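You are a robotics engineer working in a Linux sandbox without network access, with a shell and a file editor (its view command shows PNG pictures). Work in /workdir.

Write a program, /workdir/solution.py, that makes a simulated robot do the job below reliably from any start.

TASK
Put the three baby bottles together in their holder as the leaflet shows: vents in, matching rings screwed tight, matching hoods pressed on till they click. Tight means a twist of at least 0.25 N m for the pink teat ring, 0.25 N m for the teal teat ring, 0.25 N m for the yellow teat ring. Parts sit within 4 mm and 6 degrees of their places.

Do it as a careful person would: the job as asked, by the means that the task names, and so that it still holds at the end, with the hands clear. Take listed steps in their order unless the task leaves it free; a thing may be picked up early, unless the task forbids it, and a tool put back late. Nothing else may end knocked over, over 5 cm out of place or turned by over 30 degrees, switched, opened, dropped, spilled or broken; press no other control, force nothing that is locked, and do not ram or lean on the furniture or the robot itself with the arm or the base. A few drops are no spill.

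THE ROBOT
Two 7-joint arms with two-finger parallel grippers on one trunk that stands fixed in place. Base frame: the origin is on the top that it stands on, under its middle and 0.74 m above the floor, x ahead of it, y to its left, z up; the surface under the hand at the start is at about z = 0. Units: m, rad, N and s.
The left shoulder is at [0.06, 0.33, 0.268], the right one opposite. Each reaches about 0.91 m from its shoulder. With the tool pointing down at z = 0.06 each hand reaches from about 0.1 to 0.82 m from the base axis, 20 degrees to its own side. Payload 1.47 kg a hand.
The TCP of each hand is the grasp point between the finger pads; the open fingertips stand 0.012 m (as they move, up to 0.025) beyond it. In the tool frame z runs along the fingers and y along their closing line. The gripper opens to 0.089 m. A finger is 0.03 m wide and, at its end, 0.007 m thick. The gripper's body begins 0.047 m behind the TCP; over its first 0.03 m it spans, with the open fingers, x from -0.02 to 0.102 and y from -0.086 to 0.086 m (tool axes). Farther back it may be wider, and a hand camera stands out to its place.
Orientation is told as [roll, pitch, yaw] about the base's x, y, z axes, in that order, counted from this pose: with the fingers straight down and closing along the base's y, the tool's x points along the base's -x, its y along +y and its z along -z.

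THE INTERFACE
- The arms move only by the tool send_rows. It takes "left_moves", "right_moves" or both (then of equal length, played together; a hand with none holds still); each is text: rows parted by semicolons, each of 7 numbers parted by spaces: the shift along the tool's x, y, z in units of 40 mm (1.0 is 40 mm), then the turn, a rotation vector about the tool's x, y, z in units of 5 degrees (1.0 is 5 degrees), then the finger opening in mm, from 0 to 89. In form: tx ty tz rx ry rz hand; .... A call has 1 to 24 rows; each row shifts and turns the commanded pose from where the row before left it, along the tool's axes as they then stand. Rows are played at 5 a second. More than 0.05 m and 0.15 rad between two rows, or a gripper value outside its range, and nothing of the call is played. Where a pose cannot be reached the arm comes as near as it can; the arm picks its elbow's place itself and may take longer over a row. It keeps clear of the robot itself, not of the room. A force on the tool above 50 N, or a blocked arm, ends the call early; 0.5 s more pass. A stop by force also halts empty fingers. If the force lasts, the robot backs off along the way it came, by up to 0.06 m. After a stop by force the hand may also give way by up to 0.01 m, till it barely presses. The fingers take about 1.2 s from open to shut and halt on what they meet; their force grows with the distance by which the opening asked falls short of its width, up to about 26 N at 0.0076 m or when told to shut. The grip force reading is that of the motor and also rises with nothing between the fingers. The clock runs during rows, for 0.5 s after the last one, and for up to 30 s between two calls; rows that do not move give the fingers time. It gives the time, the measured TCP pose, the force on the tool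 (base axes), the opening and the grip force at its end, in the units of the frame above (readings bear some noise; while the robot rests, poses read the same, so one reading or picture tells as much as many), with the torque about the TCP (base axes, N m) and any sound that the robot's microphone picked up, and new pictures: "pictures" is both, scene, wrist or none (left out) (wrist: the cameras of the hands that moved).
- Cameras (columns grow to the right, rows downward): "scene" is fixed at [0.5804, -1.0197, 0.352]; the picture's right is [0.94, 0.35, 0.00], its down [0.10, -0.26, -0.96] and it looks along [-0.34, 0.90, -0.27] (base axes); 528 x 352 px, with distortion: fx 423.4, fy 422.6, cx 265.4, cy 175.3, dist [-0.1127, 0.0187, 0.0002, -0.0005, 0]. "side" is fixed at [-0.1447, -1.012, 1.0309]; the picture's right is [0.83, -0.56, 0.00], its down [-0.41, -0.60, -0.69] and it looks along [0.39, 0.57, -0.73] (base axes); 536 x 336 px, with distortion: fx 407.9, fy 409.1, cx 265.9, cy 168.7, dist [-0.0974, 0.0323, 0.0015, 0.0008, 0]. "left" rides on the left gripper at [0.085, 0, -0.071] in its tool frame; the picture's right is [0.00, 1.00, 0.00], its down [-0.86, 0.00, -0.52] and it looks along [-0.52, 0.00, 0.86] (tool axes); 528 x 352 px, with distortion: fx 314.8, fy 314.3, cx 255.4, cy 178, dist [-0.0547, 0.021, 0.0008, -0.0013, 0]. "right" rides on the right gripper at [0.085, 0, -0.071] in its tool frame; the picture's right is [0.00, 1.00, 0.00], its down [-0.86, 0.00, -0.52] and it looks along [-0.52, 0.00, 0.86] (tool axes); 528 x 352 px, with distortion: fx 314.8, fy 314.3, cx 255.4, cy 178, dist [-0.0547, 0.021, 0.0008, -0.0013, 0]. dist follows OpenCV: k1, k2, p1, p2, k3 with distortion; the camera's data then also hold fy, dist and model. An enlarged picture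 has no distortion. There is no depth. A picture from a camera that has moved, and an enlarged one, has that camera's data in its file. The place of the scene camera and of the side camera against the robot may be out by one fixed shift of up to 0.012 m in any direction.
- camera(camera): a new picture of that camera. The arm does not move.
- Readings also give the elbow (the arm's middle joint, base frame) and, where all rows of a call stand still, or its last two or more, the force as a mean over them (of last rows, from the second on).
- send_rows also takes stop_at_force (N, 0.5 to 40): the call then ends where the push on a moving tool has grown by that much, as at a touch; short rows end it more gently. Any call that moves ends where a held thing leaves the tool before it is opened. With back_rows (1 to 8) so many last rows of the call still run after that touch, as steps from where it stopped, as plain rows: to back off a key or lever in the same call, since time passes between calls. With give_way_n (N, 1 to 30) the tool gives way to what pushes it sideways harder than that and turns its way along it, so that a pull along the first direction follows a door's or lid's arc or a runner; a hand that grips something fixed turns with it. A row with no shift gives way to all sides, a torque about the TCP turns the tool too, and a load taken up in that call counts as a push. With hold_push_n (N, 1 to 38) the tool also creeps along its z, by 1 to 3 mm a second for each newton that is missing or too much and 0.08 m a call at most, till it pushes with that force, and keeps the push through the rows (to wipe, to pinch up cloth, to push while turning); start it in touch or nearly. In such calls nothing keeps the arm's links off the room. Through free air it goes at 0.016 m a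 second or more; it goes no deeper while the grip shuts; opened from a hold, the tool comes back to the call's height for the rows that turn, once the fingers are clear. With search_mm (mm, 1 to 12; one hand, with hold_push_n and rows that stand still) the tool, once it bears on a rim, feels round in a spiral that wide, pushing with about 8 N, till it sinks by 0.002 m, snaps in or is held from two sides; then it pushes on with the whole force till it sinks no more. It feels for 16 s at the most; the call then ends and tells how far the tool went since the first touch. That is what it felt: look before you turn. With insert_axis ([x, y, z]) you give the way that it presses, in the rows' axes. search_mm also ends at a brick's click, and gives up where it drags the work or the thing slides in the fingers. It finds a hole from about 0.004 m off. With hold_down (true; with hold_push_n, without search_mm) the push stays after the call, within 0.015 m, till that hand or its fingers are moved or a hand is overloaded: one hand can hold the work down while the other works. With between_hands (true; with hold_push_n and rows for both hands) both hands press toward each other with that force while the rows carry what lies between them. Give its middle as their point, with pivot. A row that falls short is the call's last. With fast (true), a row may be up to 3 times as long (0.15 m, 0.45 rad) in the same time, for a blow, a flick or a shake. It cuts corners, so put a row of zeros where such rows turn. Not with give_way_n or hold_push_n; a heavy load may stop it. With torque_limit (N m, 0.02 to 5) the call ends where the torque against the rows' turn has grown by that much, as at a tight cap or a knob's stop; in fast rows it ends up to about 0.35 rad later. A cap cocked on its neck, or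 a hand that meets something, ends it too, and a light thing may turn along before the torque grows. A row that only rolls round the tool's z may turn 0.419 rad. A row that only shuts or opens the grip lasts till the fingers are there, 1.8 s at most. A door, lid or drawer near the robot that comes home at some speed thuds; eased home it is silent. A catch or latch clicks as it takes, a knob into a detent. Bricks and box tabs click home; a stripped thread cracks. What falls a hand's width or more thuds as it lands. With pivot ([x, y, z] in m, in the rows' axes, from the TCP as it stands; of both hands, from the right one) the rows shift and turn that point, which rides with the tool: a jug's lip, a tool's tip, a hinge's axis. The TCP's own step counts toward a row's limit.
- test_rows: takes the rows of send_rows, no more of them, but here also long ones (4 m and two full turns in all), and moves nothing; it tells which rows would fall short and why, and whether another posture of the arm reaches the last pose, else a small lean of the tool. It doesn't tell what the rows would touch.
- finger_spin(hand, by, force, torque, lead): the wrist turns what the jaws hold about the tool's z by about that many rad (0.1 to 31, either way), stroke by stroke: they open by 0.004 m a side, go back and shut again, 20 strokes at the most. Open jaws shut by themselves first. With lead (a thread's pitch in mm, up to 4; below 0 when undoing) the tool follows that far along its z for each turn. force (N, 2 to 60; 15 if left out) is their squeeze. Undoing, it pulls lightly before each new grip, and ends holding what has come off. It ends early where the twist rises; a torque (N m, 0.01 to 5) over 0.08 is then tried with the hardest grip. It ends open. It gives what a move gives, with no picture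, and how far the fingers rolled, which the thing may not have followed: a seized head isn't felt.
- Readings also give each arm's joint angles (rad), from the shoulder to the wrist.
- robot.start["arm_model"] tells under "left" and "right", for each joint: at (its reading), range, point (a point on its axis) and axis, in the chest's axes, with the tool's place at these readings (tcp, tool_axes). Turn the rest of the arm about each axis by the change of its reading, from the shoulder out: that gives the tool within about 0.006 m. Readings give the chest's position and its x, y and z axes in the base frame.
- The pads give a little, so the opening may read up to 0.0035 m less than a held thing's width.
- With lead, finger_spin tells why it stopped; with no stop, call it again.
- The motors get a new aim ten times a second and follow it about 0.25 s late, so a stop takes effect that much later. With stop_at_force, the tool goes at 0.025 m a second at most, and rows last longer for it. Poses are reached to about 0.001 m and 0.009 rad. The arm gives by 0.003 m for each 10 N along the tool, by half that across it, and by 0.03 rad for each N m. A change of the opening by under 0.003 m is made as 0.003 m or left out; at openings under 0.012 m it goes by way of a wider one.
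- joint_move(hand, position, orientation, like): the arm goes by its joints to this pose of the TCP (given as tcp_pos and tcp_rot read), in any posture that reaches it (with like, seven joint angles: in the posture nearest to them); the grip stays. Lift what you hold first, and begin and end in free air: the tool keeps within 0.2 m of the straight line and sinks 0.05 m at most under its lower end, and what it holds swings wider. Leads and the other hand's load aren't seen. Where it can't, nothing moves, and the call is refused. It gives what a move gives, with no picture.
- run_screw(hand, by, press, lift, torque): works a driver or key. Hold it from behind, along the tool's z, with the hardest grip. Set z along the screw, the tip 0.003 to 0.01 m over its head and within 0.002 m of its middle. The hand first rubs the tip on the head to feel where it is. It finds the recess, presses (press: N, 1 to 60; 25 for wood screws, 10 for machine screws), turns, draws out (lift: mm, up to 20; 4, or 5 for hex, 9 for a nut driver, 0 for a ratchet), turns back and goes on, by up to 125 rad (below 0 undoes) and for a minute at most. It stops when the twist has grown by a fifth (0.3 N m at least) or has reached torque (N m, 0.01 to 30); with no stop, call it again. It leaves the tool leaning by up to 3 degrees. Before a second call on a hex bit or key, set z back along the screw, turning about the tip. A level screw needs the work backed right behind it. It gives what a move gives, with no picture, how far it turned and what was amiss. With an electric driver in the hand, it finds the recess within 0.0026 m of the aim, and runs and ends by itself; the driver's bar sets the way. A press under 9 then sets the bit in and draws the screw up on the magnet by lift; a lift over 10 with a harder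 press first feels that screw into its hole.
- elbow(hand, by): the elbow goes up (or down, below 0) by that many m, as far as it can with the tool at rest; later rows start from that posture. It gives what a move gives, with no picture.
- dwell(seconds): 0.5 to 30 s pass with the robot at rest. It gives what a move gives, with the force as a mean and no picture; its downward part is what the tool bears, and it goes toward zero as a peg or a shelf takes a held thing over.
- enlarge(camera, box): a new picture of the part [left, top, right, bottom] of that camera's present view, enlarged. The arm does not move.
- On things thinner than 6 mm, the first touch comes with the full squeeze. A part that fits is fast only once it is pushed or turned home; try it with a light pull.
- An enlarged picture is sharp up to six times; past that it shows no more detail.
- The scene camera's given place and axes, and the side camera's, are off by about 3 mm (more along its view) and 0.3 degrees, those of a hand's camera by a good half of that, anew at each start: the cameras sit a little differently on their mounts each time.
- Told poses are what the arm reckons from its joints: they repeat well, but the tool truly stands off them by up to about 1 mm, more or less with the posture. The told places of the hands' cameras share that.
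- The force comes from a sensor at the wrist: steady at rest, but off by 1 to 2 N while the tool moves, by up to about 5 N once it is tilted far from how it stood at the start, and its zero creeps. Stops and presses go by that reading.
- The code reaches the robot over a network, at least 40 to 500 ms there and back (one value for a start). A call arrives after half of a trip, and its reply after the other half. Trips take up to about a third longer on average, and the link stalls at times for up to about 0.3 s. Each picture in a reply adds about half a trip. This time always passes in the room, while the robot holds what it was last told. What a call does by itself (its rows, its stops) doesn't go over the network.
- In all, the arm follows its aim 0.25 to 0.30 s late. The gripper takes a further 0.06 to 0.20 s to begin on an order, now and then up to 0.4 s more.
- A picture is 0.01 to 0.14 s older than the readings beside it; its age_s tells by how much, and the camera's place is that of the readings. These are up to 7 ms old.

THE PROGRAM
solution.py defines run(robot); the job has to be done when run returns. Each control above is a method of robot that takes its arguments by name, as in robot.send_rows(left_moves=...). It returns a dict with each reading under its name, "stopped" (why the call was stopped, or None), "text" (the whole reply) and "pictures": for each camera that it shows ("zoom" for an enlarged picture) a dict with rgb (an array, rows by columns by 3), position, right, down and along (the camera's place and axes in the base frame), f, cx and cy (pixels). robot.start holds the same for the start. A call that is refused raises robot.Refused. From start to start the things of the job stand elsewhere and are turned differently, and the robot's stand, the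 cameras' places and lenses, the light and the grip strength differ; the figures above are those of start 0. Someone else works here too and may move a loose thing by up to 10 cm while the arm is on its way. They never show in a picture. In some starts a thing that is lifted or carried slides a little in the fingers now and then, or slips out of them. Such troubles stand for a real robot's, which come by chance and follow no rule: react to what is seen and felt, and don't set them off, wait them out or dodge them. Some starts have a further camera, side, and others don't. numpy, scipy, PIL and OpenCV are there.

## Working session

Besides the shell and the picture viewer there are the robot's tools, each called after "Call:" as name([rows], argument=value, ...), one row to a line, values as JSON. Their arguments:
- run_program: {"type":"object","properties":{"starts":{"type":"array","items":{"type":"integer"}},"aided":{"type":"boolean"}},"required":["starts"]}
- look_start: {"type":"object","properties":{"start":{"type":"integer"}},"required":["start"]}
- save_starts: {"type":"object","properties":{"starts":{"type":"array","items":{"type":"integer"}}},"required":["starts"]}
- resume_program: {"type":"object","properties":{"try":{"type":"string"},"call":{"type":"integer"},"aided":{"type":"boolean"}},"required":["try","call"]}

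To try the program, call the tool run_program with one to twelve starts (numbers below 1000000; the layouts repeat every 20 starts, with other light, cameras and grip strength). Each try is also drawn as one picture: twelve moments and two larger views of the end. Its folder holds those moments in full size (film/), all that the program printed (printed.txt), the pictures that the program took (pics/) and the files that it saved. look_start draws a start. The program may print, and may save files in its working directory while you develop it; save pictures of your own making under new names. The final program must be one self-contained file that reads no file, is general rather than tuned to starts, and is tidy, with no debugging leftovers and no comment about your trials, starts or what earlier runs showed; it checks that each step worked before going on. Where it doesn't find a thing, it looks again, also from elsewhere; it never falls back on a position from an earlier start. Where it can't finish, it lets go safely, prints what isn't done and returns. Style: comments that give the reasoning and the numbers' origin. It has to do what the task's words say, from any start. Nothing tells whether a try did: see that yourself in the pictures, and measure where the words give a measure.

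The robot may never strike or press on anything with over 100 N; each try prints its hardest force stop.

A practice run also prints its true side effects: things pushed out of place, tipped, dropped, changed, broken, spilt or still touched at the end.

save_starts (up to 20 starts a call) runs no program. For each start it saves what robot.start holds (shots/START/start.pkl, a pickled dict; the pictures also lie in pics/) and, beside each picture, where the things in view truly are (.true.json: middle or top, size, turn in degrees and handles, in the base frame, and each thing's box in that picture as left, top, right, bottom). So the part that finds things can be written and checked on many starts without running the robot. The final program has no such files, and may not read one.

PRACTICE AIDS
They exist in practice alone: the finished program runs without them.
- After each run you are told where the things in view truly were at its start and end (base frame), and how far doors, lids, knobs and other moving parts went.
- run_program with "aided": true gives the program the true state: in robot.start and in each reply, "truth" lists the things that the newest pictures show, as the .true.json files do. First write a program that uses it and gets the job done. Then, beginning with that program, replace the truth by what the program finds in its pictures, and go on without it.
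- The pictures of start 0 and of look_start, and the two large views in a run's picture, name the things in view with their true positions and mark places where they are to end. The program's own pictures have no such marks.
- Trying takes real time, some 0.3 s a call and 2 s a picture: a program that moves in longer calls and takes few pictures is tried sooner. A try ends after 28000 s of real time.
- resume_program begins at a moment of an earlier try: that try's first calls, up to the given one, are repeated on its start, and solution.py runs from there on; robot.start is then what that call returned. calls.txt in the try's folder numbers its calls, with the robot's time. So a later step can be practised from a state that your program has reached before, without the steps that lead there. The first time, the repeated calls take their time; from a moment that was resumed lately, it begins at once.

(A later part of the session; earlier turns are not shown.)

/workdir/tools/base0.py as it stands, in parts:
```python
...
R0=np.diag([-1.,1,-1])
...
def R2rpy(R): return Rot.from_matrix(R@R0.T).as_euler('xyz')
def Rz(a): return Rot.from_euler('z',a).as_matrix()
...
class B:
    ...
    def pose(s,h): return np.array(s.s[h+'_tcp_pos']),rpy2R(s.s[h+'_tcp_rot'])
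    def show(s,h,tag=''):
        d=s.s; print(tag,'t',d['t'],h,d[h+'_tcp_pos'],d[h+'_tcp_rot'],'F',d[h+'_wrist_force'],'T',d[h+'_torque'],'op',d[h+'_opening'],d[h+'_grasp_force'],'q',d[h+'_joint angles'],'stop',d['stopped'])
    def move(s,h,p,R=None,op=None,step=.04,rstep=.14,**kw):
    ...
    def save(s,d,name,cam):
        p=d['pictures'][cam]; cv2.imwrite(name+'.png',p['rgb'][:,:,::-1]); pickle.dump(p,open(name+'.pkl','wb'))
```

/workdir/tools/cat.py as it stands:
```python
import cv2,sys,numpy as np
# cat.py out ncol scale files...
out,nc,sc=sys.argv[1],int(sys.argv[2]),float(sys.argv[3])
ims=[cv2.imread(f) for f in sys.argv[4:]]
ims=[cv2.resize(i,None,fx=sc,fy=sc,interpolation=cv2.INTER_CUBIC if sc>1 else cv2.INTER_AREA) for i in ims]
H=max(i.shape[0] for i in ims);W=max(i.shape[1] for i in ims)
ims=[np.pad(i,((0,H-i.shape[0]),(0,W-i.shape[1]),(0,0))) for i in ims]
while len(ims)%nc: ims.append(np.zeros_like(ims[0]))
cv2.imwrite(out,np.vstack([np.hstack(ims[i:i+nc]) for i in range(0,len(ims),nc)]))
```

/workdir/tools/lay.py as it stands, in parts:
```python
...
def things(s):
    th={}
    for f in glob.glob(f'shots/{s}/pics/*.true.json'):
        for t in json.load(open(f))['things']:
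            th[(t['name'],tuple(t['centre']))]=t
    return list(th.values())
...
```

Call:
run_program(starts=[0], aided=true)

```text
start 0: the program ran to its end; ended at 25 s after 25 calls; force stops 0; side effects: none; picture: runs/003_start0/film.png
truly, at the start (base frame, m): bottle holder middle [0.313, -0.167, 0.016], turned -88.0 degrees; pink bottle middle [0.358, 0.124, 0.059], turned 72.0 degrees; vent tube middle [0.555, 0.246, 0.013], turned -32.0 degrees; teal bottle middle [0.243, 0.066, 0.059], turned 41.0 degrees; vent tube middle [0.43, -0.093, 0.013], turned 143.0 degrees; yellow bottle middle [0.165, -0.072, 0.059], turned 65.0 degrees; vent tube middle [0.517, -0.163, 0.013], turned -169.0 degrees; pink teat ring middle [0.076, -0.432, 0.031], turned -81.0 degrees; pink bottle hood middle [0.411, -0.531, 0.026], turned 150.0 degrees; teal teat ring middle [0.446, -0.421, 0.031], turned 90.0 degrees; teal bottle hood middle [0.169, -0.407, 0.026], turned -88.0 degrees; yellow teat ring middle [0.133, -0.169, 0.031], turned -109.0 degrees; yellow bottle hood middle [0.25, -0.503, 0.026], turned 56.0 degrees; vent stand middle [0.457, 0.115, 0.052], turned -88.0 degrees; leaflet middle [0.666, -0.167, 0.133], turned -90.0 degrees
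truly, at the end (base frame, m): bottle holder middle [0.313, -0.167, 0.016], turned -88.0 degrees; pink bottle middle [0.358, 0.124, 0.059], turned 72.0 degrees; vent tube middle [0.555, 0.246, 0.013], turned -32.0 degrees; teal bottle middle [0.243, 0.066, 0.059], turned 41.0 degrees; vent tube middle [0.43, -0.093, 0.013], turned 143.0 degrees; yellow bottle middle [0.168, -0.075, 0.059], turned 66.0 degrees; vent tube middle [0.517, -0.163, 0.013], turned -169.0 degrees; pink teat ring middle [0.076, -0.432, 0.031], turned -81.0 degrees; pink bottle hood middle [0.411, -0.531, 0.026], turned 150.0 degrees; teal teat ring middle [0.446, -0.421, 0.031], turned 90.0 degrees; teal bottle hood middle [0.169, -0.407, 0.026], turned -88.0 degrees; yellow teat ring middle [0.133, -0.169, 0.031], turned -109.0 degrees; yellow bottle hood middle [0.25, -0.503, 0.026], turned 56.0 degrees; leaflet middle [0.666, -0.167, 0.133], turned -90.0 degrees; vent stand middle [0.457, 0.115, 0.052], turned -88.0 degrees
, 0.33] F [0.0, -0.2, 0.2] T [0.03, -0.01, 0.0] op 0.089 0.0 q [-0.798, -0.497, 0.665, 2.756, 0.41, 0.836, 2.332] stop None
move t 5.7 right [0.3597, -0.3804, 0.1196] [0.002, -0.002, 0.33] F [-0.2, -0.1, 0.3] T [0.02, -0.03, 0.0] op 0.089 0.0 q [-0.799, -0.494, 0.663, 2.758, 0.41, 0.827, 2.328] stop None
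move t 10.6 right [0.3606, -0.377, 0.123] [0.021, 0.0, -1.142] F [0.0, -0.4, -0.1] T [0.07, 0.0, 0.01] op 0.089 0.1 q [-1.737, -1.885, 1.15, 2.634, 1.379, 2.049, 3.081] stop stopped in row 12 (right hand): the arm was blocked (upper arm on something outside); the commanded pose is now the measured one
move t 11.5 right [0.3622, -0.3704, 0.1245] [0.042, 0.017, -1.136] F [-0.3, -0.4, -0.1] T [0.06, -0.04, 0.0] op 0.089 0.1 q [-1.74, -1.888, 1.138, 2.637, 1.391, 2.077, 3.081] stop stopped in row 1 (right hand): the arm was blocked (upper arm on something outside); the commanded pose is now the measured one
move t 14.0 right [0.3633, -0.3646, 0.1257] [0.059, 0.032, -1.127] F [0.2, 0.0, -0.1] T [0.0, 0.02, 0.0] op 0.057 0.1 q [-1.738, -1.89, 1.129, 2.639, 1.4, 2.096, 3.079] stop stopped in row 1 (right hand): the arm was blocked (upper arm on something outside); the commanded pose is now the measured one
move t 14.9 right [0.3648, -0.36, 0.127] [0.077, 0.045, -1.124] F [-0.3, -0.4, -0.3] T [0.06, -0.05, 0.01] op 0.057 0.1 q [-1.744, -1.888, 1.121, 2.641, 1.41, 2.115, 3.079] stop stopped in row 1 (right hand): the arm was blocked (upper arm on something outside); the commanded pose is now the measured one
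move t 18.3 right [0.3657, -0.3562, 0.1413] [0.092, 0.057, -1.117] F [0.0, -0.1, -0.1] T [0.03, 0.01, 0.0] op 0.0 20.3 q [-1.778, -1.874, 1.066, 2.62, 1.379, 2.15, 3.06] stop stopped in row 2 (right hand): the arm was blocked (upper arm on something outside); the commanded pose is now the measured one
move t 19.9 right [0.3631, -0.358, 0.1525] [0.099, 0.061, -1.119] F [0.4, 0.3, -0.4] T [-0.03, 0.05, 0.0] op 0.0 21.0 q [-1.813, -1.873, 1.021, 2.609, 1.347, 2.18, 3.035] stop stopped in row 2 (right hand): the arm was blocked (upper arm on something outside); the commanded pose is now the measured one
move t 23.1 right [0.327, -0.2838, 0.152] [0.072, 0.019, -0.683] F [0.1, -0.2, 0.3] T [0.03, 0.01, 0.0] op 0.0819 0.1 q [-1.456, -1.922, 0.991, 2.697, 1.262, 2.171, 2.85] stop None
move t 25.1 right [0.3596, -0.167, 0.1494] [0.002, 0.543, -0.002] F [-0.2, -0.4, -0.1] T [0.07, -0.03, -0.03] op 0.089 0.1 q [-1.566, -1.532, 1.269, 2.032, 1.079, 2.288, 2.506] stop None
```

```bash
cd /workdir; cd runs/003_start0;  python3 ../../tools/cat.py ../../out/b.png 3 1 g0.png g1.png g3.png g2.png g4.png g6.png h0.png h1.png
```

```text
(no output)
```

View /workdir/out/b.png

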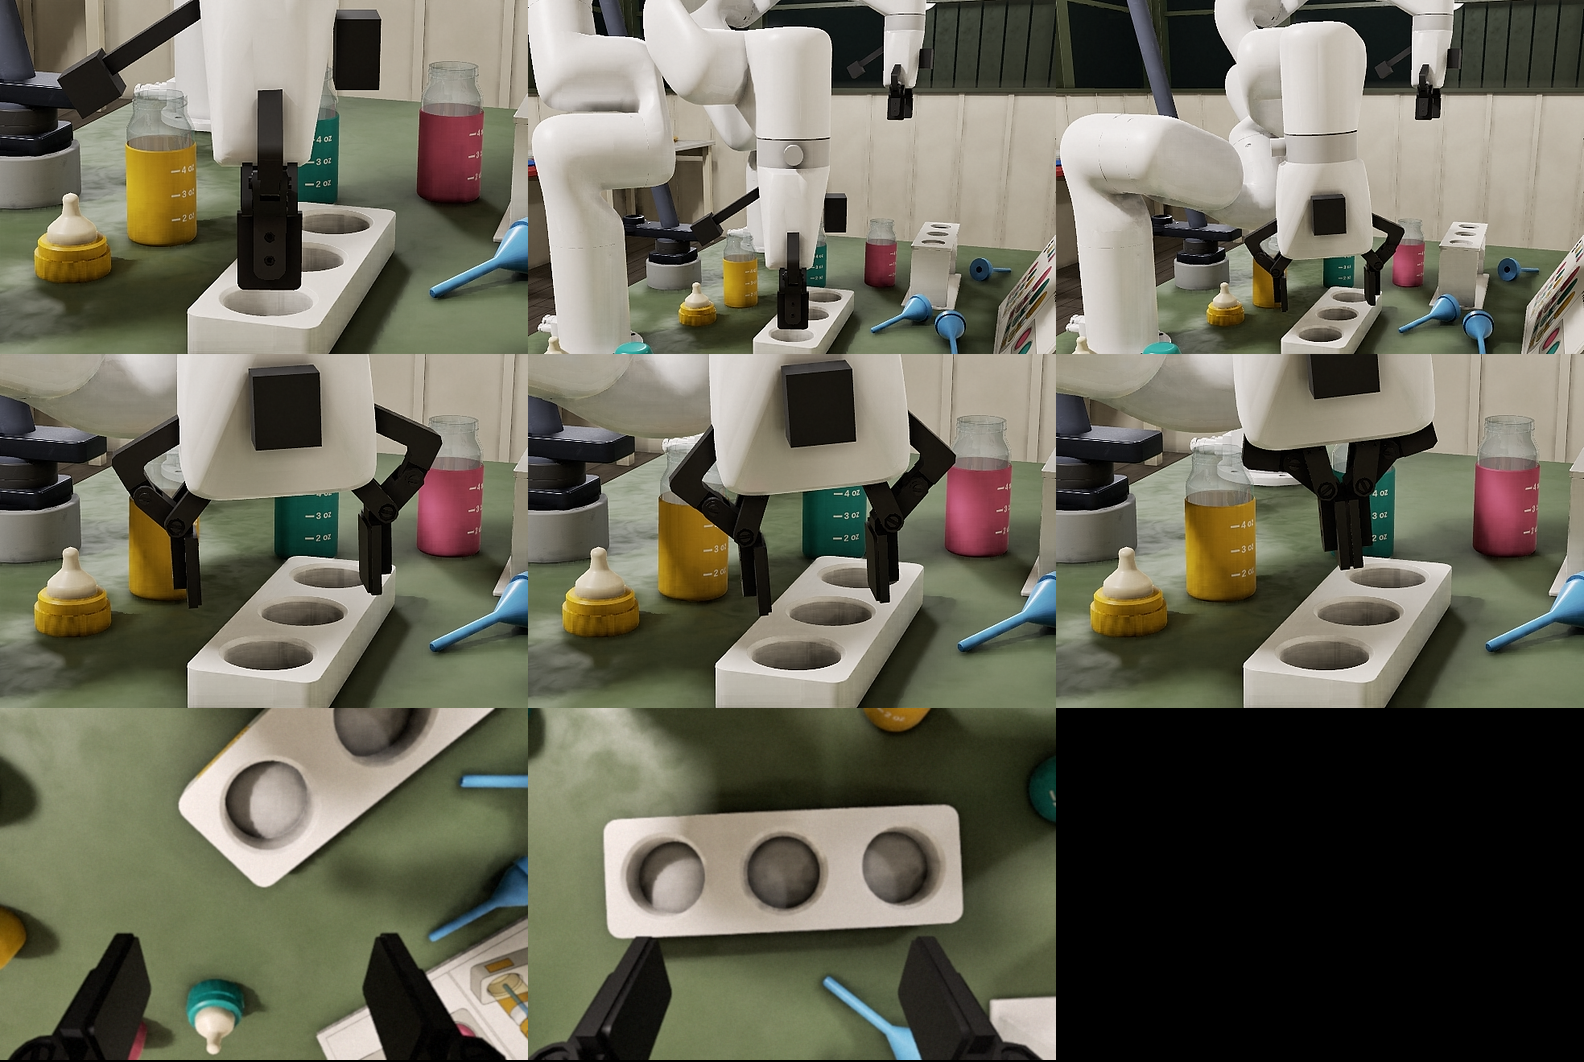

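```bash
cd /workdir
cat > tools/kin0.py <<'E'
class Kin:
    def __init__(s,m,chest):
        s.at=np.array(m['at']); s.lim=np.array(m['range']); s.pt=np.array(m['point'])+chest
        s.ax=np.array(m['axis']); s.ax/=np.linalg.norm(s.ax,axis=1)[:,None]
        s.tcp=np.array(m['tcp'])+chest; s.Rt=Rot.from_matrix(np.array(m['tool_axes']).T).as_matrix()
        s.K=np.array([[[0,-a[2],a[1]],[a[2],0,-a[0]],[-a[1],a[0],0]] for a in s.ax]); s.K2=s.K@s.K
    def fk(s,q):
        q=np.atleast_2d(q); n=len(q); d=q-s.at
        R=np.tile(np.eye(3),(n,1,1)); t=np.zeros((n,3)); P=[];A=[]
        for j in range(7):
            P.append(R@s.pt[j]+t); A.append(R@s.ax[j])
            Rj=np.eye(3)+np.sin(d[:,j])[:,None,None]*s.K[j]+(1-np.cos(d[:,j]))[:,None,None]*s.K2[j]
            R=R@Rj; t=P[-1]-R@s.pt[j]
        return R@s.tcp+t,R@s.Rt,np.stack(P,1),np.stack(A,1)
    def ik(s,p,R,q0,it=60,w=.3):
        q=np.atleast_2d(q0).astype(float).copy()
        for i in range(it):
            pc,Rc,P,A=s.fk(q)
            e=np.hstack([p-pc,.3*Rot.from_matrix(R@Rc.transpose(0,2,1)).as_rotvec()])
            J=np.concatenate([np.cross(A,pc[:,None]-P),.3*A],2).transpose(0,2,1)
            Jp=J.transpose(0,2,1)@np.linalg.inv(J@J.transpose(0,2,1)+1e-4*np.eye(6))
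            z=np.zeros_like(q); z[:,2]=-q[:,2]*w*(i<it-10)
            dq=(Jp@(e-(J@z[...,None])[...,0])[...,None])[...,0]+z
            dq*=np.minimum(1,.4/(np.abs(dq).max(1)+1e-9))[:,None]
            q=q+dq
            for j in (0,4,6): q[:,j]=(q[:,j]+np.pi)%(2*np.pi)-np.pi
            q[:,[1,3,5]]=np.clip(q[:,[1,3,5]],s.lim[[1,3,5],0]+.05,s.lim[[1,3,5],1]-.05)
        return q,np.linalg.norm(e,axis=1)
class C(B):
    def __init__(s,robot,model=None):
        super().__init__(robot)
        m=model or robot.start['arm_model']
        s.k={h:Kin(m[h],np.array([0,0,.268])) for h in('left','right')}
    def q(s,h): return np.array(s.s[h+'_joint angles'])
    def jm(s,h,p,R,seed=None):
        q0=s.q(h) if seed is None else seed
        q,e=s.k[h].ik(np.array(p),R,q0)
        print('ik',q[0].round(3),e.round(4))
        s.s=s.r.joint_move(hand=h,position=[float(v) for v in p],orientation=[float(v) for v in R2rpy(R)],like=[float(v) for v in q[0]])
        s.show(h,'jm')
    def grip(s,h,op,**kw):
        s.op[h]=op; s.s=s.r.send_rows(**{h+'_moves':'0 0 0 0 0 0 %f'%op},**kw); s.show(h,'grip')
    def still(s,h,n,**kw):
        s.s=s.r.send_rows(**{h+'_moves':';'.join(['0 0 0 0 0 0 %f'%s.op[h]]*n)},**kw); s.show(h,'still'); s.extra()
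    def extra(s):
        for l in s.s['text'].split('\n'):
            if not l.startswith(('left_','right_','chest','t:')): print('   |',l)
    def zoom(s,name,P,h=40,cam='scene'):
        c=s.r.start['pictures'][cam]
        d=np.array(P)-c['position']; u=np.array([c['cx']+c['f']*(d@c['right'])/(d@c['along']),c['cy']+c['f']*(d@c['down'])/(d@c['along'])])
        u=np.clip(u,[1.5*h,h],np.array(c['rgb'].shape[1::-1])-[1.5*h,h])
        d=s.r.enlarge(camera=cam,box=[u[0]-1.5*h,u[1]-h,u[0]+1.5*h,u[1]+h]); s.save(d,name,'zoom'); return d
    def truth(s,d,*names):
        for t in d.get('truth',[]):
            if any(n in t['name'] for n in names): print('   T',{k:v for k,v in t.items() if k not in('box','size')})
E
cat tools/base0.py tools/kin0.py > solution.py; cat >> solution.py <<'E'
def run(robot):
    b=C(robot)
    print(type(robot.start['truth']), str(robot.start['truth'])[:300])
    H=np.array([.313,-.167]); a=np.radians(-88); u=np.array([np.cos(a),np.sin(a)])
    W=H+u*.08
    b.jm('left',[.35,.3,.3],R0)
    R=Rz(np.radians(92))@R0
    b.jm('right',[.165,-.072,.22],R); b.extra()
    b.move('right',[.165,-.072,.095],R)
    b.grip('right',0); b.extra()
    b.move('right',[.165,-.072,.22],R)
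    b.s=robot.dwell(seconds=1); b.show('right')
    b.jm('right',[*W,.22],R)
    b.move('right',[*W,.135],R,pictures='wrist'); b.save(b.s,'a0','right')
    b.truth(b.zoom('a1',[*W,.08],50),'yellow bottle','holder')
    b.move('right',[*W,.09],R,stop_at_force=6); b.extra()
    b.truth(b.zoom('a2',[*W,.08],50),'yellow bottle','holder')
    p=b.pose('right')[0]
    for i in range(3):
        b.move('right',p,Rz(np.radians(92-10*(i+1)))@R0,torque_limit=.3); b.extra()
    b.move('right',p,R)
    for d in([.003,0,0],[.006,0,0],[0,0,0],[-.003,0,0],[-.006,0,0],[0,0,0]):
        b.move('right',p+d,R)
        b.truth(robot.camera(camera='scene'),'yellow bottle','holder')
    b.grip('right',89)
    b.move('right',[*W,.22],R)
    b.truth(b.zoom('a3',[*W,.08],50),'yellow bottle','holder')
    b.jm('right',[.133,-.169,.15],R0)
    b.move('right',[.133,-.169,.026],R0)
    b.grip('right',0); b.extra()
    b.truth(b.zoom('a4',[.133,-.169,.05],30),'yellow teat')
    b.move('right',[.133,-.169,.2],R0)
    b.jm('right',[*W,.2],R)
    b.move('right',[*W,.155],R,pictures='wrist'); b.save(b.s,'a5','right')
    b.move('right',[*W,.12],R,stop_at_force=4); b.extra()
    b.truth(b.zoom('a6',[*W,.12],50),'yellow','holder')
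    b.s=robot.finger_spin(hand='right',by=6,force=20,torque=.3,lead=3); b.show('right'); b.extra()
    b.truth(b.zoom('a7',[*W,.12],50),'yellow','holder')
E
```

```text
(no output)
```

Call:
run_program(starts=[0], aided=true)

```text
start 0: the program ran to its end; ended at 70 s after 41 calls; force stops 0; side effects: none; picture: runs/004_start0/film.png
truly, at the start (base frame, m): bottle holder middle [0.313, -0.167, 0.016], turned -88.0 degrees; pink bottle middle [0.358, 0.124, 0.059], turned 72.0 degrees; vent tube middle [0.555, 0.246, 0.013], turned -32.0 degrees; teal bottle middle [0.243, 0.066, 0.059], turned 41.0 degrees; vent tube middle [0.43, -0.093, 0.013], turned 143.0 degrees; yellow bottle middle [0.165, -0.072, 0.059], turned 65.0 degrees; vent tube middle [0.517, -0.163, 0.013], turned -169.0 degrees; pink teat ring middle [0.076, -0.432, 0.031], turned -81.0 degrees; pink bottle hood middle [0.411, -0.531, 0.026], turned 150.0 degrees; teal teat ring middle [0.446, -0.421, 0.031], turned 90.0 degrees; teal bottle hood middle [0.169, -0.407, 0.026], turned -88.0 degrees; yellow teat ring middle [0.133, -0.169, 0.031], turned -109.0 degrees; yellow bottle hood middle [0.25, -0.503, 0.026], turned 56.0 degrees; vent stand middle [0.457, 0.115, 0.052], turned -88.0 degrees; leaflet middle [0.666, -0.167, 0.133], turned -90.0 degrees
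truly, at the end (base frame, m): bottle holder middle [0.313, -0.167, 0.016], turned -88.0 degrees; pink bottle middle [0.358, 0.124, 0.059], turned 72.0 degrees; vent tube middle [0.555, 0.246, 0.013], turned -32.0 degrees; teal bottle middle [0.243, 0.066, 0.059], turned 41.0 degrees; vent tube middle [0.43, -0.093, 0.013], turned 143.0 degrees; yellow bottle middle [0.316, -0.253, 0.067], turned 15.0 degrees; vent tube middle [0.517, -0.163, 0.013], turned -169.0 degrees; pink teat ring middle [0.076, -0.432, 0.031], turned -81.0 degrees; pink bottle hood middle [0.411, -0.531, 0.026], turned 150.0 degrees; teal teat ring middle [0.446, -0.421, 0.031], turned 90.0 degrees; teal bottle hood middle [0.169, -0.407, 0.026], turned -88.0 degrees; yellow teat ring middle [0.526, -0.355, 0.031], turned -67.0 degrees; yellow bottle hood middle [0.25, -0.503, 0.026], turned 56.0 degrees; vent stand middle [0.457, 0.115, 0.052], turned -88.0 degrees; leaflet middle [0.666, -0.167, 0.133], turned -90.0 degrees
 -0.169, 0.031], 'yaw': -109.0, 'tilt': 0, 'foot_top_z': [0.0, 0.061]}
move t 40.7 right [0.1324, -0.1691, 0.2001] [0.0, 0.0, -0.004] F [0.1, -0.4, -0.6] T [0.07, 0.0, 0.0] op 0.057 25.6 q [2.229, -1.587, -0.668, 2.841, -0.695, 1.82, -1.1] stop None
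ik [ 2.173 -1.975 -0.773  2.547 -1.121  2.358  3.121] [0.0098]
jm t 45.9 right [0.3157, -0.2471, 0.2004] [-0.004, -0.001, 1.609] F [-0.2, 0.0, -0.1] T [0.01, -0.02, 0.01] op 0.057 25.2 q [1.806, -1.614, -0.913, 2.599, -1.009, 1.929, 2.887] stop None
move t 46.9 right [0.3155, -0.2466, 0.1558] [0.0, 0.002, 1.6] F [0.6, 0.1, 3.2] T [0.01, -0.09, 0.03] op 0.057 25.7 q [1.712, -1.602, -1.049, 2.691, -1.107, 1.82, 2.852] stop None
move t 48.1 right [0.3154, -0.2463, 0.1506] [0.003, 0.0, 1.601] F [0.2, 0.3, -0.1] T [0.05, -0.02, 0.0] op 0.057 25.5 q [1.707, -1.609, -1.066, 2.698, -1.119, 1.817, 2.85] stop stopped in row 1 (right hand): the force on the tool changed by as much as was asked; the commanded pose now lies on the row's line, as far along as the tool got
   | right joints allow a turn about the tool's z of: [1.92, -5.934]
   | stopped in row 1 (right hand): the force on the tool changed by as much as was asked; the commanded pose now lies on the row's line, as far along as the tool got
   T {'name': 'bottle holder', 'centre': [0.313, -0.167, 0.016], 'yaw': -88.0, 'tilt': 0, 'foot_top_z': [0.0, 0.032]}
   T {'name': 'yellow bottle', 'centre': [0.316, -0.254, 0.067], 'yaw': 65.0, 'tilt': 1, 'foot_top_z': [0.008, 0.127]}
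   T {'name': 'yellow teat ring', 'centre': [0.315, -0.237, 0.147], 'yaw': -14.0, 'tilt': 30, 'foot_top_z': [0.103, 0.192]}
   T {'name': 'yellow bottle hood', 'centre': [0.25, -0.503, 0.026], 'yaw': 56.0, 'tilt': 0, 'foot_top_z': [0.0, 0.051]}
 t 69.6 right [0.316, -0.2511, 0.1545] [-0.002, -0.004, -3.112] F [-0.3, -0.5, 0.0] T [0.08, -0.04, 0.01] op 0.0 14.1 q [0.374, -0.641, -0.079, 2.82, -0.054, 0.963, 0.311] stop the grip shut on nothing
   | fingers rolled: 1.571
   | strokes: 2
   | stopped: the grip shut on nothing
   T {'name': 'bottle holder', 'centre': [0.313, -0.167, 0.016], 'yaw': -88.0, 'tilt': 0, 'foot_top_z': [0.0, 0.032]}
   T {'name': 'yellow bottle', 'centre': [0.316, -0.253, 0.067], 'yaw': 15.0, 'tilt': 0, 'foot_top_z': [0.008, 0.126]}
   T {'name': 'yellow teat ring', 'centre': [0.526, -0.355, 0.031], 'yaw': -67.0, 'tilt': 0, 'foot_top_z': [0.0, 0.061]}
   T {'name': 'yellow bottle hood', 'centre': [0.25, -0.503, 0.026], 'yaw': 56.0, 'tilt': 0, 'foot_top_z': [0.0, 0.051]}
```

```bash
cd /workdir; cd runs/004_start0; cat printed.txt | cut -c1-260; python3 ../../tools/cat.py ../../out/b.png 3 1 a?.png
```

```text
<class 'list'> [{'name': 'bottle holder', 'centre': [0.313, -0.167, 0.016], 'size': [0.256, 0.084, 0.032], 'yaw': -88.0, 'tilt': 0, 'foot_top_z': [0.0, 0.032]}, {'name': 'pink bottle', 'centre': [0.358, 0.124, 0.059], 'size': [0.056, 0.056, 0.118], 'yaw': 72.0
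ik [ 1.060e-01 -6.490e-01 -2.000e-03  2.404e+00 -1.000e-03  1.387e+00
 -3.037e+00] [0.]
jm t 2.5 left [0.3498, 0.2997, 0.2998] [0.0, -0.002, 0.002] F [0.1, -0.1, 0.0] T [0.01, 0.01, 0.0] op 0.089 0.1 q [0.113, -0.651, -0.007, 2.405, -0.005, 1.386, -3.032] stop None
ik [ 1.141 -0.679  0.037  2.65   0.026  1.17   2.696] [0.]
jm t 5.5 right [0.165, -0.0726, 0.2198] [-0.002, -0.002, 1.605] F [-0.2, -0.2, -0.1] T [0.04, -0.02, 0.01] op 0.089 0.2 q [1.077, -0.686, 0.093, 2.653, 0.065, 1.171, 2.658] stop None
move t 7.0 right [0.1644, -0.0725, 0.0945] [0.005, 0.005, 1.606] F [-0.3, -0.3, 0.2] T [0.04, -0.03, 0.0] op 0.089 0.1 q [1.073, -0.435, 0.126, 2.88, 0.086, 0.7, 2.658] stop None
grip t 9.2 right [0.1645, -0.0719, 0.0954] [0.005, 0.005, 1.604] F [0.3, 0.0, 0.4] T [0.01, 0.02, 0.0] op 0.0557 25.8 q [1.073, -0.435, 0.126, 2.878, 0.086, 0.703, 2.658] stop None
   | right joints allow a turn about the tool's z of: [1.222, -6.283]
move t 10.5 right [0.1647, -0.0727, 0.2202] [0.002, -0.002, 1.604] F [0.1, -0.5, -0.7] T [0.08, 0.0, 0.0] op 0.0557 25.6 q [1.077, -0.686, 0.093, 2.653, 0.065, 1.173, 2.66] stop None
 t 12.1 right [0.1647, -0.0725, 0.2199] [0.002, -0.004, 1.604] F [0.1, -0.5, -0.5] T [0.08, 0.01, 0.0] op 0.0557 25.6 q [1.077, -0.686, 0.093, 2.653, 0.066, 1.171, 2.66] stop None
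ik [ 0.319 -0.72  -0.005  2.674 -0.003  1.188  1.853] [0.]
jm t 13.8 right [0.3159, -0.2469, 0.2199] [0.0, -0.004, 1.604] F [-0.2, 0.1, -0.7] T [-0.01, -0.03, 0.0] op 0.0557 25.9 q [0.302, -0.719, 0.009, 2.674, 0.009, 1.187, 1.841] stop None
move t 15.0 right [0.3157, -0.247, 0.1348] [-0.004, 0.004, 1.604] F [-0.2, 0.1, -0.7] T [-0.01, -0.03, 0.0] op 0.0557 25.0 q [0.29, -0.597, 0.03, 2.857, 0.016, 0.88, 1.841] stop None
   T {'name': 'bottle holder', 'centre': [0.313, -0.167, 0.016], 'yaw': -88.0, 'tilt': 0, 'foot_top_z': [0.0, 0.032]}
   T {'name': 'yellow bottle', 'centre': [0.315, -0.247, 0.098], 'yaw': 65.0, 'tilt': 0, 'foot_top_z': [0.039, 0.158]}
   T {'name': 'yellow bottle hood', 'centre': [0.25, -0.503, 0.026], 'yaw': 56.0, 'tilt': 0, 'foot_top_z': [0.0, 0.051]}
move t 16.6 right [0.3161, -0.2472, 0.1242] [-0.002, 0.004, 1.604] F [-0.1, 0.0, -0.9] T [0.01, -0.02, 0.0] op 0.0557 25.2 q [0.286, -0.567, 0.033, 2.873, 0.017, 0.834, 1.84] stop stopped in row 1 (right hand): the force on the tool changed by as much as was a
   | right joints allow a turn about the tool's z of: [1.92, -5.76]
   | stopped in row 1 (right hand): the force on the tool changed by as much as was asked; the commanded pose now lies on the row's line, as far along as the tool got
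   T {'name': 'bottle holder', 'centre': [0.313, -0.167, 0.016], 'yaw': -88.0, 'tilt': 0, 'foot_top_z': [0.0, 0.032]}
   T {'name': 'yellow bottle', 'centre': [0.316, -0.248, 0.088], 'yaw': 65.0, 'tilt': 2, 'foot_top_z': [0.027, 0.148]}
   T {'name': 'yellow bottle hood', 'centre': [0.25, -0.503, 0.026], 'yaw': 56.0, 'tilt': 0, 'foot_top_z': [0.0, 0.051]}
move t 17.7 right [0.3155, -0.2475, 0.1248] [-0.002, 0.0, 1.436] F [-0.1, -0.6, -0.5] T [0.09, -0.02, 0.0] op 0.0557 25.2 q [0.251, -0.572, 0.068, 2.875, 0.047, 0.838, 1.981] stop None
   | right joints allow a turn about the tool's z of: [1.745, -5.934]
move t 18.7 right [0.3168, -0.2473, 0.1237] [0.002, 0.004, 1.257] F [0.0, -0.5, -0.4] T [0.08, 0.0, 0.0] op 0.0557 25.2 q [0.213, -0.562, 0.108, 2.869, 0.077, 0.838, 2.138] stop None
   | right joints allow a turn about the tool's z of: [1.571, -6.109]
move t 19.7 right [0.316, -0.2472, 0.1246] [0.003, -0.004, 1.08] F [0.5, -1.6, 0.9] T [0.04, -0.09, -0.01] op 0.0557 25.9 q [0.178, -0.572, 0.143, 2.871, 0.11, 0.84, 2.286] stop None
   | right joints allow a turn about the tool's z of: [1.396, -6.283]
move t 21.0 right [0.3157, -0.2475, 0.1237] [0.0, 0.0, 1.609] F [-0.1, -0.5, -0.1] T [-0.02, -0.01, 0.01] op 0.0557 24.9 q [0.269, -0.567, 0.047, 2.876, 0.033, 0.833, 1.819] stop None
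move t 21.8 right [0.3192, -0.2473, 0.1246] [-0.002, 0.0, 1.607] F [-0.1, -0.4, -0.4] T [0.04, 0.0, 0.0] op 0.0557 25.3 q [0.267, -0.555, 0.047, 2.864, 0.033, 0.831, 1.817] stop None
   T {'name': 'bottle holder', 'centre': [0.313, -0.167, 0.016], 'yaw': -88.0, 'tilt': 0, 'foot_top_z': [0.0, 0.032]}
   T {'name': 'yellow bottle', 'centre': [0.319, -0.248, 0.088], 'yaw': 65.0, 'tilt': 2, 'foot_top_z': [0.028, 0.149]}
   T {'name': 'yellow bottle hood', 'centre': [0.25, -0.503, 0.026], 'yaw': 56.0, 'tilt': 0, 'foot_top_z': [0.0, 0.051]}
move t 22.7 right [0.321, -0.2473, 0.1248] [0.012, 0.004, 1.6] F [-5.1, -2.4, 5.6] T [-0.07, 0.33, 0.01] op 0.0557 25.6 q [0.262, -0.534, 0.047, 2.847, 0.033, 0.841, 1.822] stop None
   T {'name': 'bottle holder', 'centre': [0.313, -0.167, 0.016], 'yaw': -88.0, 'tilt': 0, 'foot_top_z': [0.0, 0.032]}
   T {'name': 'yellow bottle', 'centre': [0.321, -0.249, 0.088], 'yaw': 65.0, 'tilt': 3, 'foot_top_z': [0.028, 0.149]}
   T {'name': 'yellow bottle hood', 'centre': [0.25, -0.503, 0.026], 'yaw': 56.0, 'tilt': 0, 'foot_top_z': [0.0, 0.051]}
move t 23.6 right [0.317, -0.2469, 0.1239] [-0.01, 0.002, 1.604] F [-0.2, -2.3, 1.6] T [-0.06, 0.0, 0.0] op 0.0557 25.6 q [0.267, -0.569, 0.056, 2.878, 0.035, 0.822, 1.827] stop None
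   T {'name': 'bottle holder', 'centre': [0.313, -0.167, 0.016], 'yaw': -88.0, 'tilt': 0, 'foot_top_z': [0.0, 0.032]}
   T {'name': 'yellow bottle', 'centre': [0.317, -0.248, 0.087], 'yaw': 65.0, 'tilt': 3, 'foot_top_z': [0.027, 0.148]}
   T {'name': 'yellow bottle hood', 'centre': [0.25, -0.503, 0.026], 'yaw': 56.0, 'tilt': 0, 'foot_top_z': [0.0, 0.051]}
move t 24.4 right [0.3138, -0.2474, 0.1241] [-0.005, -0.002, 1.612] F [1.8, -1.6, 1.0] T [-0.01, -0.12, 0.0] op 0.0557 25.0 q [0.271, -0.581, 0.051, 2.883, 0.038, 0.834, 1.815] stop None
   T {'name': 'bottle holder', 'centre': [0.313, -0.167, 0.016], 'yaw': -88.0, 'tilt': 0, 'foot_top_z': [0.0, 0.032]}
   T {'name': 'yellow bottle', 'centre': [0.314, -0.248, 0.088], 'yaw': 66.0, 'tilt': 3, 'foot_top_z': [0.027, 0.148]}
   T {'name': 'yellow bottle hood', 'centre': [0.25, -0.503, 0.026], 'yaw': 56.0, 'tilt': 0, 'foot_top_z': [0.0, 0.051]}
move t 25.3 right [0.3113, -0.247, 0.1254] [-0.009, 0.004, 1.602] F [3.5, -2.1, 2.6] T [-0.08, -0.24, -0.02] op 0.0557 26.1 q [0.269, -0.599, 0.061, 2.89, 0.038, 0.843, 1.834] stop None
   T {'name': 'bottle holder', 'centre': [0.313, -0.167, 0.016], 'yaw': -88.0, 'tilt': 0, 'foot_top_z': [0.0, 0.032]}
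   T {'name': 'yellow bottle', 'centre': [0.312, -0.248, 0.089], 'yaw': 65.0, 'tilt': 3, 'foot_top_z': [0.028, 0.15]}
   T {'name': 'yellow bottle hood', 'centre': [0.25, -0.503, 0.026], 'yaw': 56.0, 'tilt': 0, 'foot_top_z': [0.0, 0.051]}
move t 26.2 right [0.3151, -0.2472, 0.1238] [0.012, -0.003, 1.602] F [0.8, -2.2, 3.2] T [-0.12, -0.08, 0.03] op 0.0557 25.5 q [0.265, -0.56, 0.047, 2.868, 0.044, 0.843, 1.817] stop None
   T {'name': 'bottle holder', 'centre': [0.313, -0.167, 0.016], 'yaw': -88.0, 'tilt': 0, 'foot_top_z': [0.0, 0.032]}
   T {'name': 'yellow bottle', 'centre': [0.315, -0.248, 0.087], 'yaw': 65.0, 'tilt': 3, 'foot_top_z': [0.026, 0.148]}
   T {'name': 'yellow bottle hood', 'centre': [0.25, -0.503, 0.026], 'yaw': 56.0, 'tilt': 0, 'foot_top_z': [0.0, 0.051]}
grip t 28.1 right [0.3151, -0.2472, 0.1238] [0.01, -0.003, 1.602] F [-0.1, 0.0, 0.0] T [0.01, -0.02, 0.0] op 0.089 0.1 q [0.265, -0.56, 0.047, 2.869, 0.042, 0.843, 1.819] stop None
move t 29.3 right [0.3154, -0.2465, 0.2184] [0.005, -0.005, 1.611] F [-0.2, -0.2, -0.3] T [0.04, -0.03, 0.0] op 0.089 0.0 q [0.253, -0.717, 0.051, 2.676, 0.042, 1.187, 1.805] stop None
   T {'name': 'bottle holder', 'centre': [0.313, -0.167, 0.016], 'yaw': -88.0, 'tilt': 0, 'foot_top_z': [0.0, 0.032]}
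   T {'name': 'yellow bottle', 'centre': [0.317, -0.253, 0.067], 'yaw': 65.0, 'tilt': 0, 'foot_top_z': [0.008, 0.126]}
   T {'name': 'yellow bottle hood', 'centre': [0.25, -0.503, 0.026], 'yaw': 56.0, 'tilt': 0, 'foot_top_z': [0.0, 0.051]}
ik [ 1.128 -1.166  0.018  3.059  0.018  1.249 -2.012] [0.]
jm t 34.5 right [0.1332, -0.1689, 0.1501] [-0.002, 0.0, -0.002] F [0.3, -0.4, -0.3] T [0.07, 0.04, 0.0] op 0.089 0.1 q [1.14, -1.161, 0.005, 3.056, 0.005, 1.248, -2.0] stop None
move t 36.9 right [0.1328, -0.1692, 0.0325] [-0.006, 0.003, -0.002] F [0.0, -0.1, -0.3] T [0.0, -0.01, 0.01] op 0.089 0.0 q [1.922, -1.536, -1.464, 3.152, -1.459, 1.538, -1.208] stop None
grip t 39.0 right [0.1327, -0.1691, 0.0327] [-0.003, 0.002, 0.005] F [0.2, -0.2, -0.1] T [0.04, 0.02, 0.01] op 0.057 25.3 q [1.92, -1.534, -1.463, 3.154, -1.459, 1.536, -1.215] stop None
   | right joints allow a turn about the tool's z of: [0.0, -1.745]
   T {'name': 'yellow teat ring', 'centre': [0.133, -0.169, 0.031], 'yaw': -109.0, 'tilt': 0, 'foot_top_z': [0.0, 0.061]}
move t 40.7 right [0.1324, -0.1691, 0.2001] [0.0, 0.0, -0.004] F [0.1, -0.4, -0.6] T [0.07, 0.0, 0.0] op 0.057 25.6 q [2.229, -1.587, -0.668, 2.841, -0.695, 1.82, -1.1] stop None
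ik [ 2.173 -1.975 -0.773  2.547 -1.121  2.358  3.121] [0.0098]
jm t 45.9 right [0.3157, -0.2471, 0.2004] [-0.004, -0.001, 1.609] F [-0.2, 0.0, -0.1] T [0.01, -0.02, 0.01] op 0.057 25.2 q [1.806, -1.614, -0.913, 2.599, -1.009, 1.929, 2.887] stop None
move t 46.9 right [0.3155, -0.2466, 0.1558] [0.0, 0.002, 1.6] F [0.6, 0.1, 3.2] T [0.01, -0.09, 0.03] op 0.057 25.7 q [1.712, -1.602, -1.049, 2.691, -1.107, 1.82, 2.852] stop None
move t 48.1 right [0.3154, -0.2463, 0.1506] [0.003, 0.0, 1.601] F [0.2, 0.3, -0.1] T [0.05, -0.02, 0.0] op 0.057 25.5 q [1.707, -1.609, -1.066, 2.698, -1.119, 1.817, 2.85] stop stopped in row 1 (right hand): the force on the tool changed by as much as was aske
   | right joints allow a turn about the tool's z of: [1.92, -5.934]
   | stopped in row 1 (right hand): the force on the tool changed by as much as was asked; the commanded pose now lies on the row's line, as far along as the tool got
   T {'name': 'bottle holder', 'centre': [0.313, -0.167, 0.016], 'yaw': -88.0, 'tilt': 0, 'foot_top_z': [0.0, 0.032]}
   T {'name': 'yellow bottle', 'centre': [0.316, -0.254, 0.067], 'yaw': 65.0, 'tilt': 1, 'foot_top_z': [0.008, 0.127]}
   T {'name': 'yellow teat ring', 'centre': [0.315, -0.237, 0.147], 'yaw': -14.0, 'tilt': 30, 'foot_top_z': [0.103, 0.192]}
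   T {'name': 'yellow bottle hood', 'centre': [0.25, -0.503, 0.026], 'yaw': 56.0, 'tilt': 0, 'foot_top_z': [0.0, 0.051]}
 t 69.6 right [0.316, -0.2511, 0.1545] [-0.002, -0.004, -3.112] F [-0.3, -0.5, 0.0] T [0.08, -0.04, 0.01] op 0.0 14.1 q [0.374, -0.641, -0.079, 2.82, -0.054, 0.963, 0.311] stop the grip shut on nothing
   | fingers rolled: 1.571
   | strokes: 2
   | stopped: the grip shut on nothing
   T {'name': 'bottle holder', 'centre': [0.313, -0.167, 0.016], 'yaw': -88.0, 'tilt': 0, 'foot_top_z': [0.0, 0.032]}
   T {'name': 'yellow bottle', 'centre': [0.316, -0.253, 0.067], 'yaw': 15.0, 'tilt': 0, 'foot_top_z': [0.008, 0.126]}
   T {'name': 'yellow teat ring', 'centre': [0.526, -0.355, 0.031], 'yaw': -67.0, 'tilt': 0, 'foot_top_z': [0.0, 0.061]}
   T {'name': 'yellow bottle hood', 'centre': [0.25, -0.503, 0.026], 'yaw': 56.0, 'tilt': 0, 'foot_top_z': [0.0, 0.051]}
```

View /workdir/out/b.png

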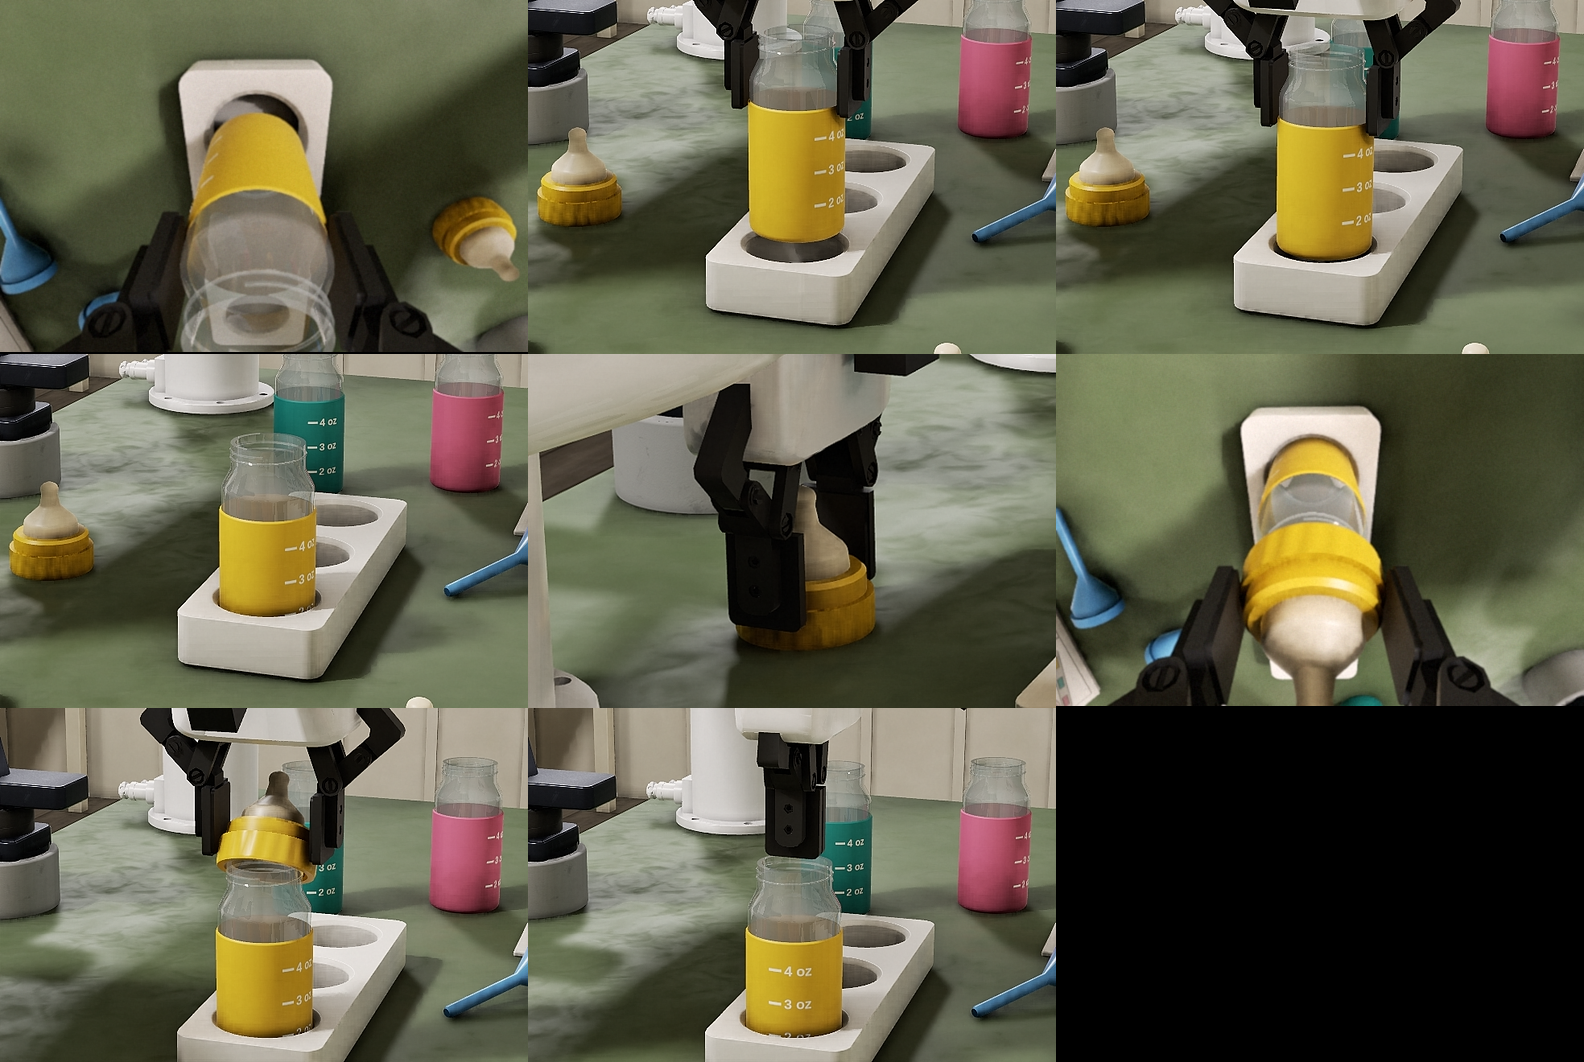

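```bash
cd /workdir; python3 - <<'E'
s=open('tools/kin0.py').read()
s=s.replace("""        q,e=s.k[h].ik(np.array(p),R,q0)
        print('ik',q[0].round(3),e.round(4))
""","""        k=s.k[h]; p=np.array(p)
        if seed is None:
            a=np.arctan2(p[1]-k.pt[0][1],p[0]-k.pt[0][0])*k.ax[0][2]
            q0=np.array([[a,0,0,2,q5,1.2,q7] for q5 in(0,) for q7 in(-2,0,2)])
        q,e=k.ik(p,R,q0); i=np.argmin(e+.001*np.abs(q[:,2])); q=q[i:i+1]
        if e[i]>.001 or abs(q[0,6])>2.9: print('ik',q[0].round(3),e.round(4))
""")
s=s.replace("if not l.startswith(('left_','right_','chest','t:'))","if not l.startswith(('left','right','chest','t:','stopped in'))")
s=s.replace("print('   T',{k:v for k,v in t.items() if k not in('box','size')})","print('   T',t['name'],t['centre'],t['yaw'],t['tilt'],{k:v for k,v in t.items() if k not in('box','size','name','centre','yaw','tilt','foot_top_z')} or '')")
s=s.replace("if any(n in t['name'] for n in names)","if any(t['name'].endswith(n) for n in names)")
open('tools/kin0.py','w').write(s)
s=open('tools/base0.py').read()
s=s.replace("""d=s.s; print(tag,'t',d['t'],h,d[h+'_tcp_pos'],d[h+'_tcp_rot'],'F',d[h+'_wrist_force'],'T',d[h+'_torque'],'op',d[h+'_opening'],d[h+'_grasp_force'],'q',d[h+'_joint angles'],'stop',d['stopped'])""",
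"""d=s.s
        if s.v or d['stopped']: print(tag,d['t'],h[0],d[h+'_tcp_pos'],d[h+'_tcp_rot'],'F',d[h+'_wrist_force'],'Tz',d[h+'_torque'][2],'op',d[h+'_opening'],(d['stopped'] or '')[:90])""").replace("s.n=0","s.n=0; s.v=0")
open('tools/base0.py','w').write(s)
E
cat tools/base0.py tools/kin0.py > solution.py; cat >> solution.py <<'E'
def run(robot):
    b=C(robot)
    H=np.array([.313,-.167]); a=np.radians(-88); u=np.array([np.cos(a),np.sin(a)])
    W=H+u*.086
    b.jm('left',[.35,.2,.3],R0)
    R=Rz(np.radians(92))@R0
    b.jm('right',[.165,-.072,.22],R)
    b.move('right',[.165,-.072,.095],R)
    b.grip('right',0)
    b.move('right',[.165,-.072,.22],R)
    b.jm('right',[*W,.22],R)
    b.move('right',[*W,.135],R)
    b.v=1
    b.move('right',[*W,.09],R,stop_at_force=4); b.extra()
    b.truth(robot.camera(camera='scene'),'yellow bottle','holder')
    for f in (3,15,30):
        b.still('right',8,hold_push_n=f)
        for sg in(1,-1):
            b.s=robot.send_rows(right_moves=';'.join(['0 0 0 0 0 %f 0'%(sg*.5)]*8),hold_push_n=f); b.show('right','turn'); b.extra()
            b.truth(robot.camera(camera='scene'),'yellow bottle','holder')
    b.grip('right',89); b.v=0
    b.move('right',[*W,.25],R)
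    b.truth(robot.camera(camera='scene'),'yellow bottle','holder')
    b.jm('right',[.3,-.55,.3],R0)
    Rl=Rz(-1.)@R0
    b.jm('left',[.133,-.169,.18],Rl)
    b.move('left',[.133,-.169,.025],Rl)
    b.grip('left',0)
    b.move('left',[.133,-.169,.22],Rl)
    R=Rz(np.radians(-88))@R0
    b.jm('left',[*W,.22],R); b.v=1
    b.move('left',[*W,.16],R)
    b.truth(b.zoom('a5',[*W,.12],40),'yellow bottle','yellow teat ring')
    b.move('left',[*W,.12],R,stop_at_force=4); b.extra()
    b.truth(b.zoom('a6',[*W,.12],40),'yellow bottle','yellow teat ring')
    print(b.q('left'))
    for i in range(10):
        b.s=robot.send_rows(left_moves=';'.join(['0 0 0 0 0 %f 0'%(1.5)]*4),hold_push_n=10); b.show('left','turn'); b.extra()
        b.truth(robot.camera(camera='scene'),'yellow bottle','yellow teat ring')
        if abs(b.q('left')[6])>2.5: break
    print(b.q('left'))
    b.truth(b.zoom('a7',[*W,.12],40),'yellow bottle','yellow teat ring')
E
```

```text
(no output)
```

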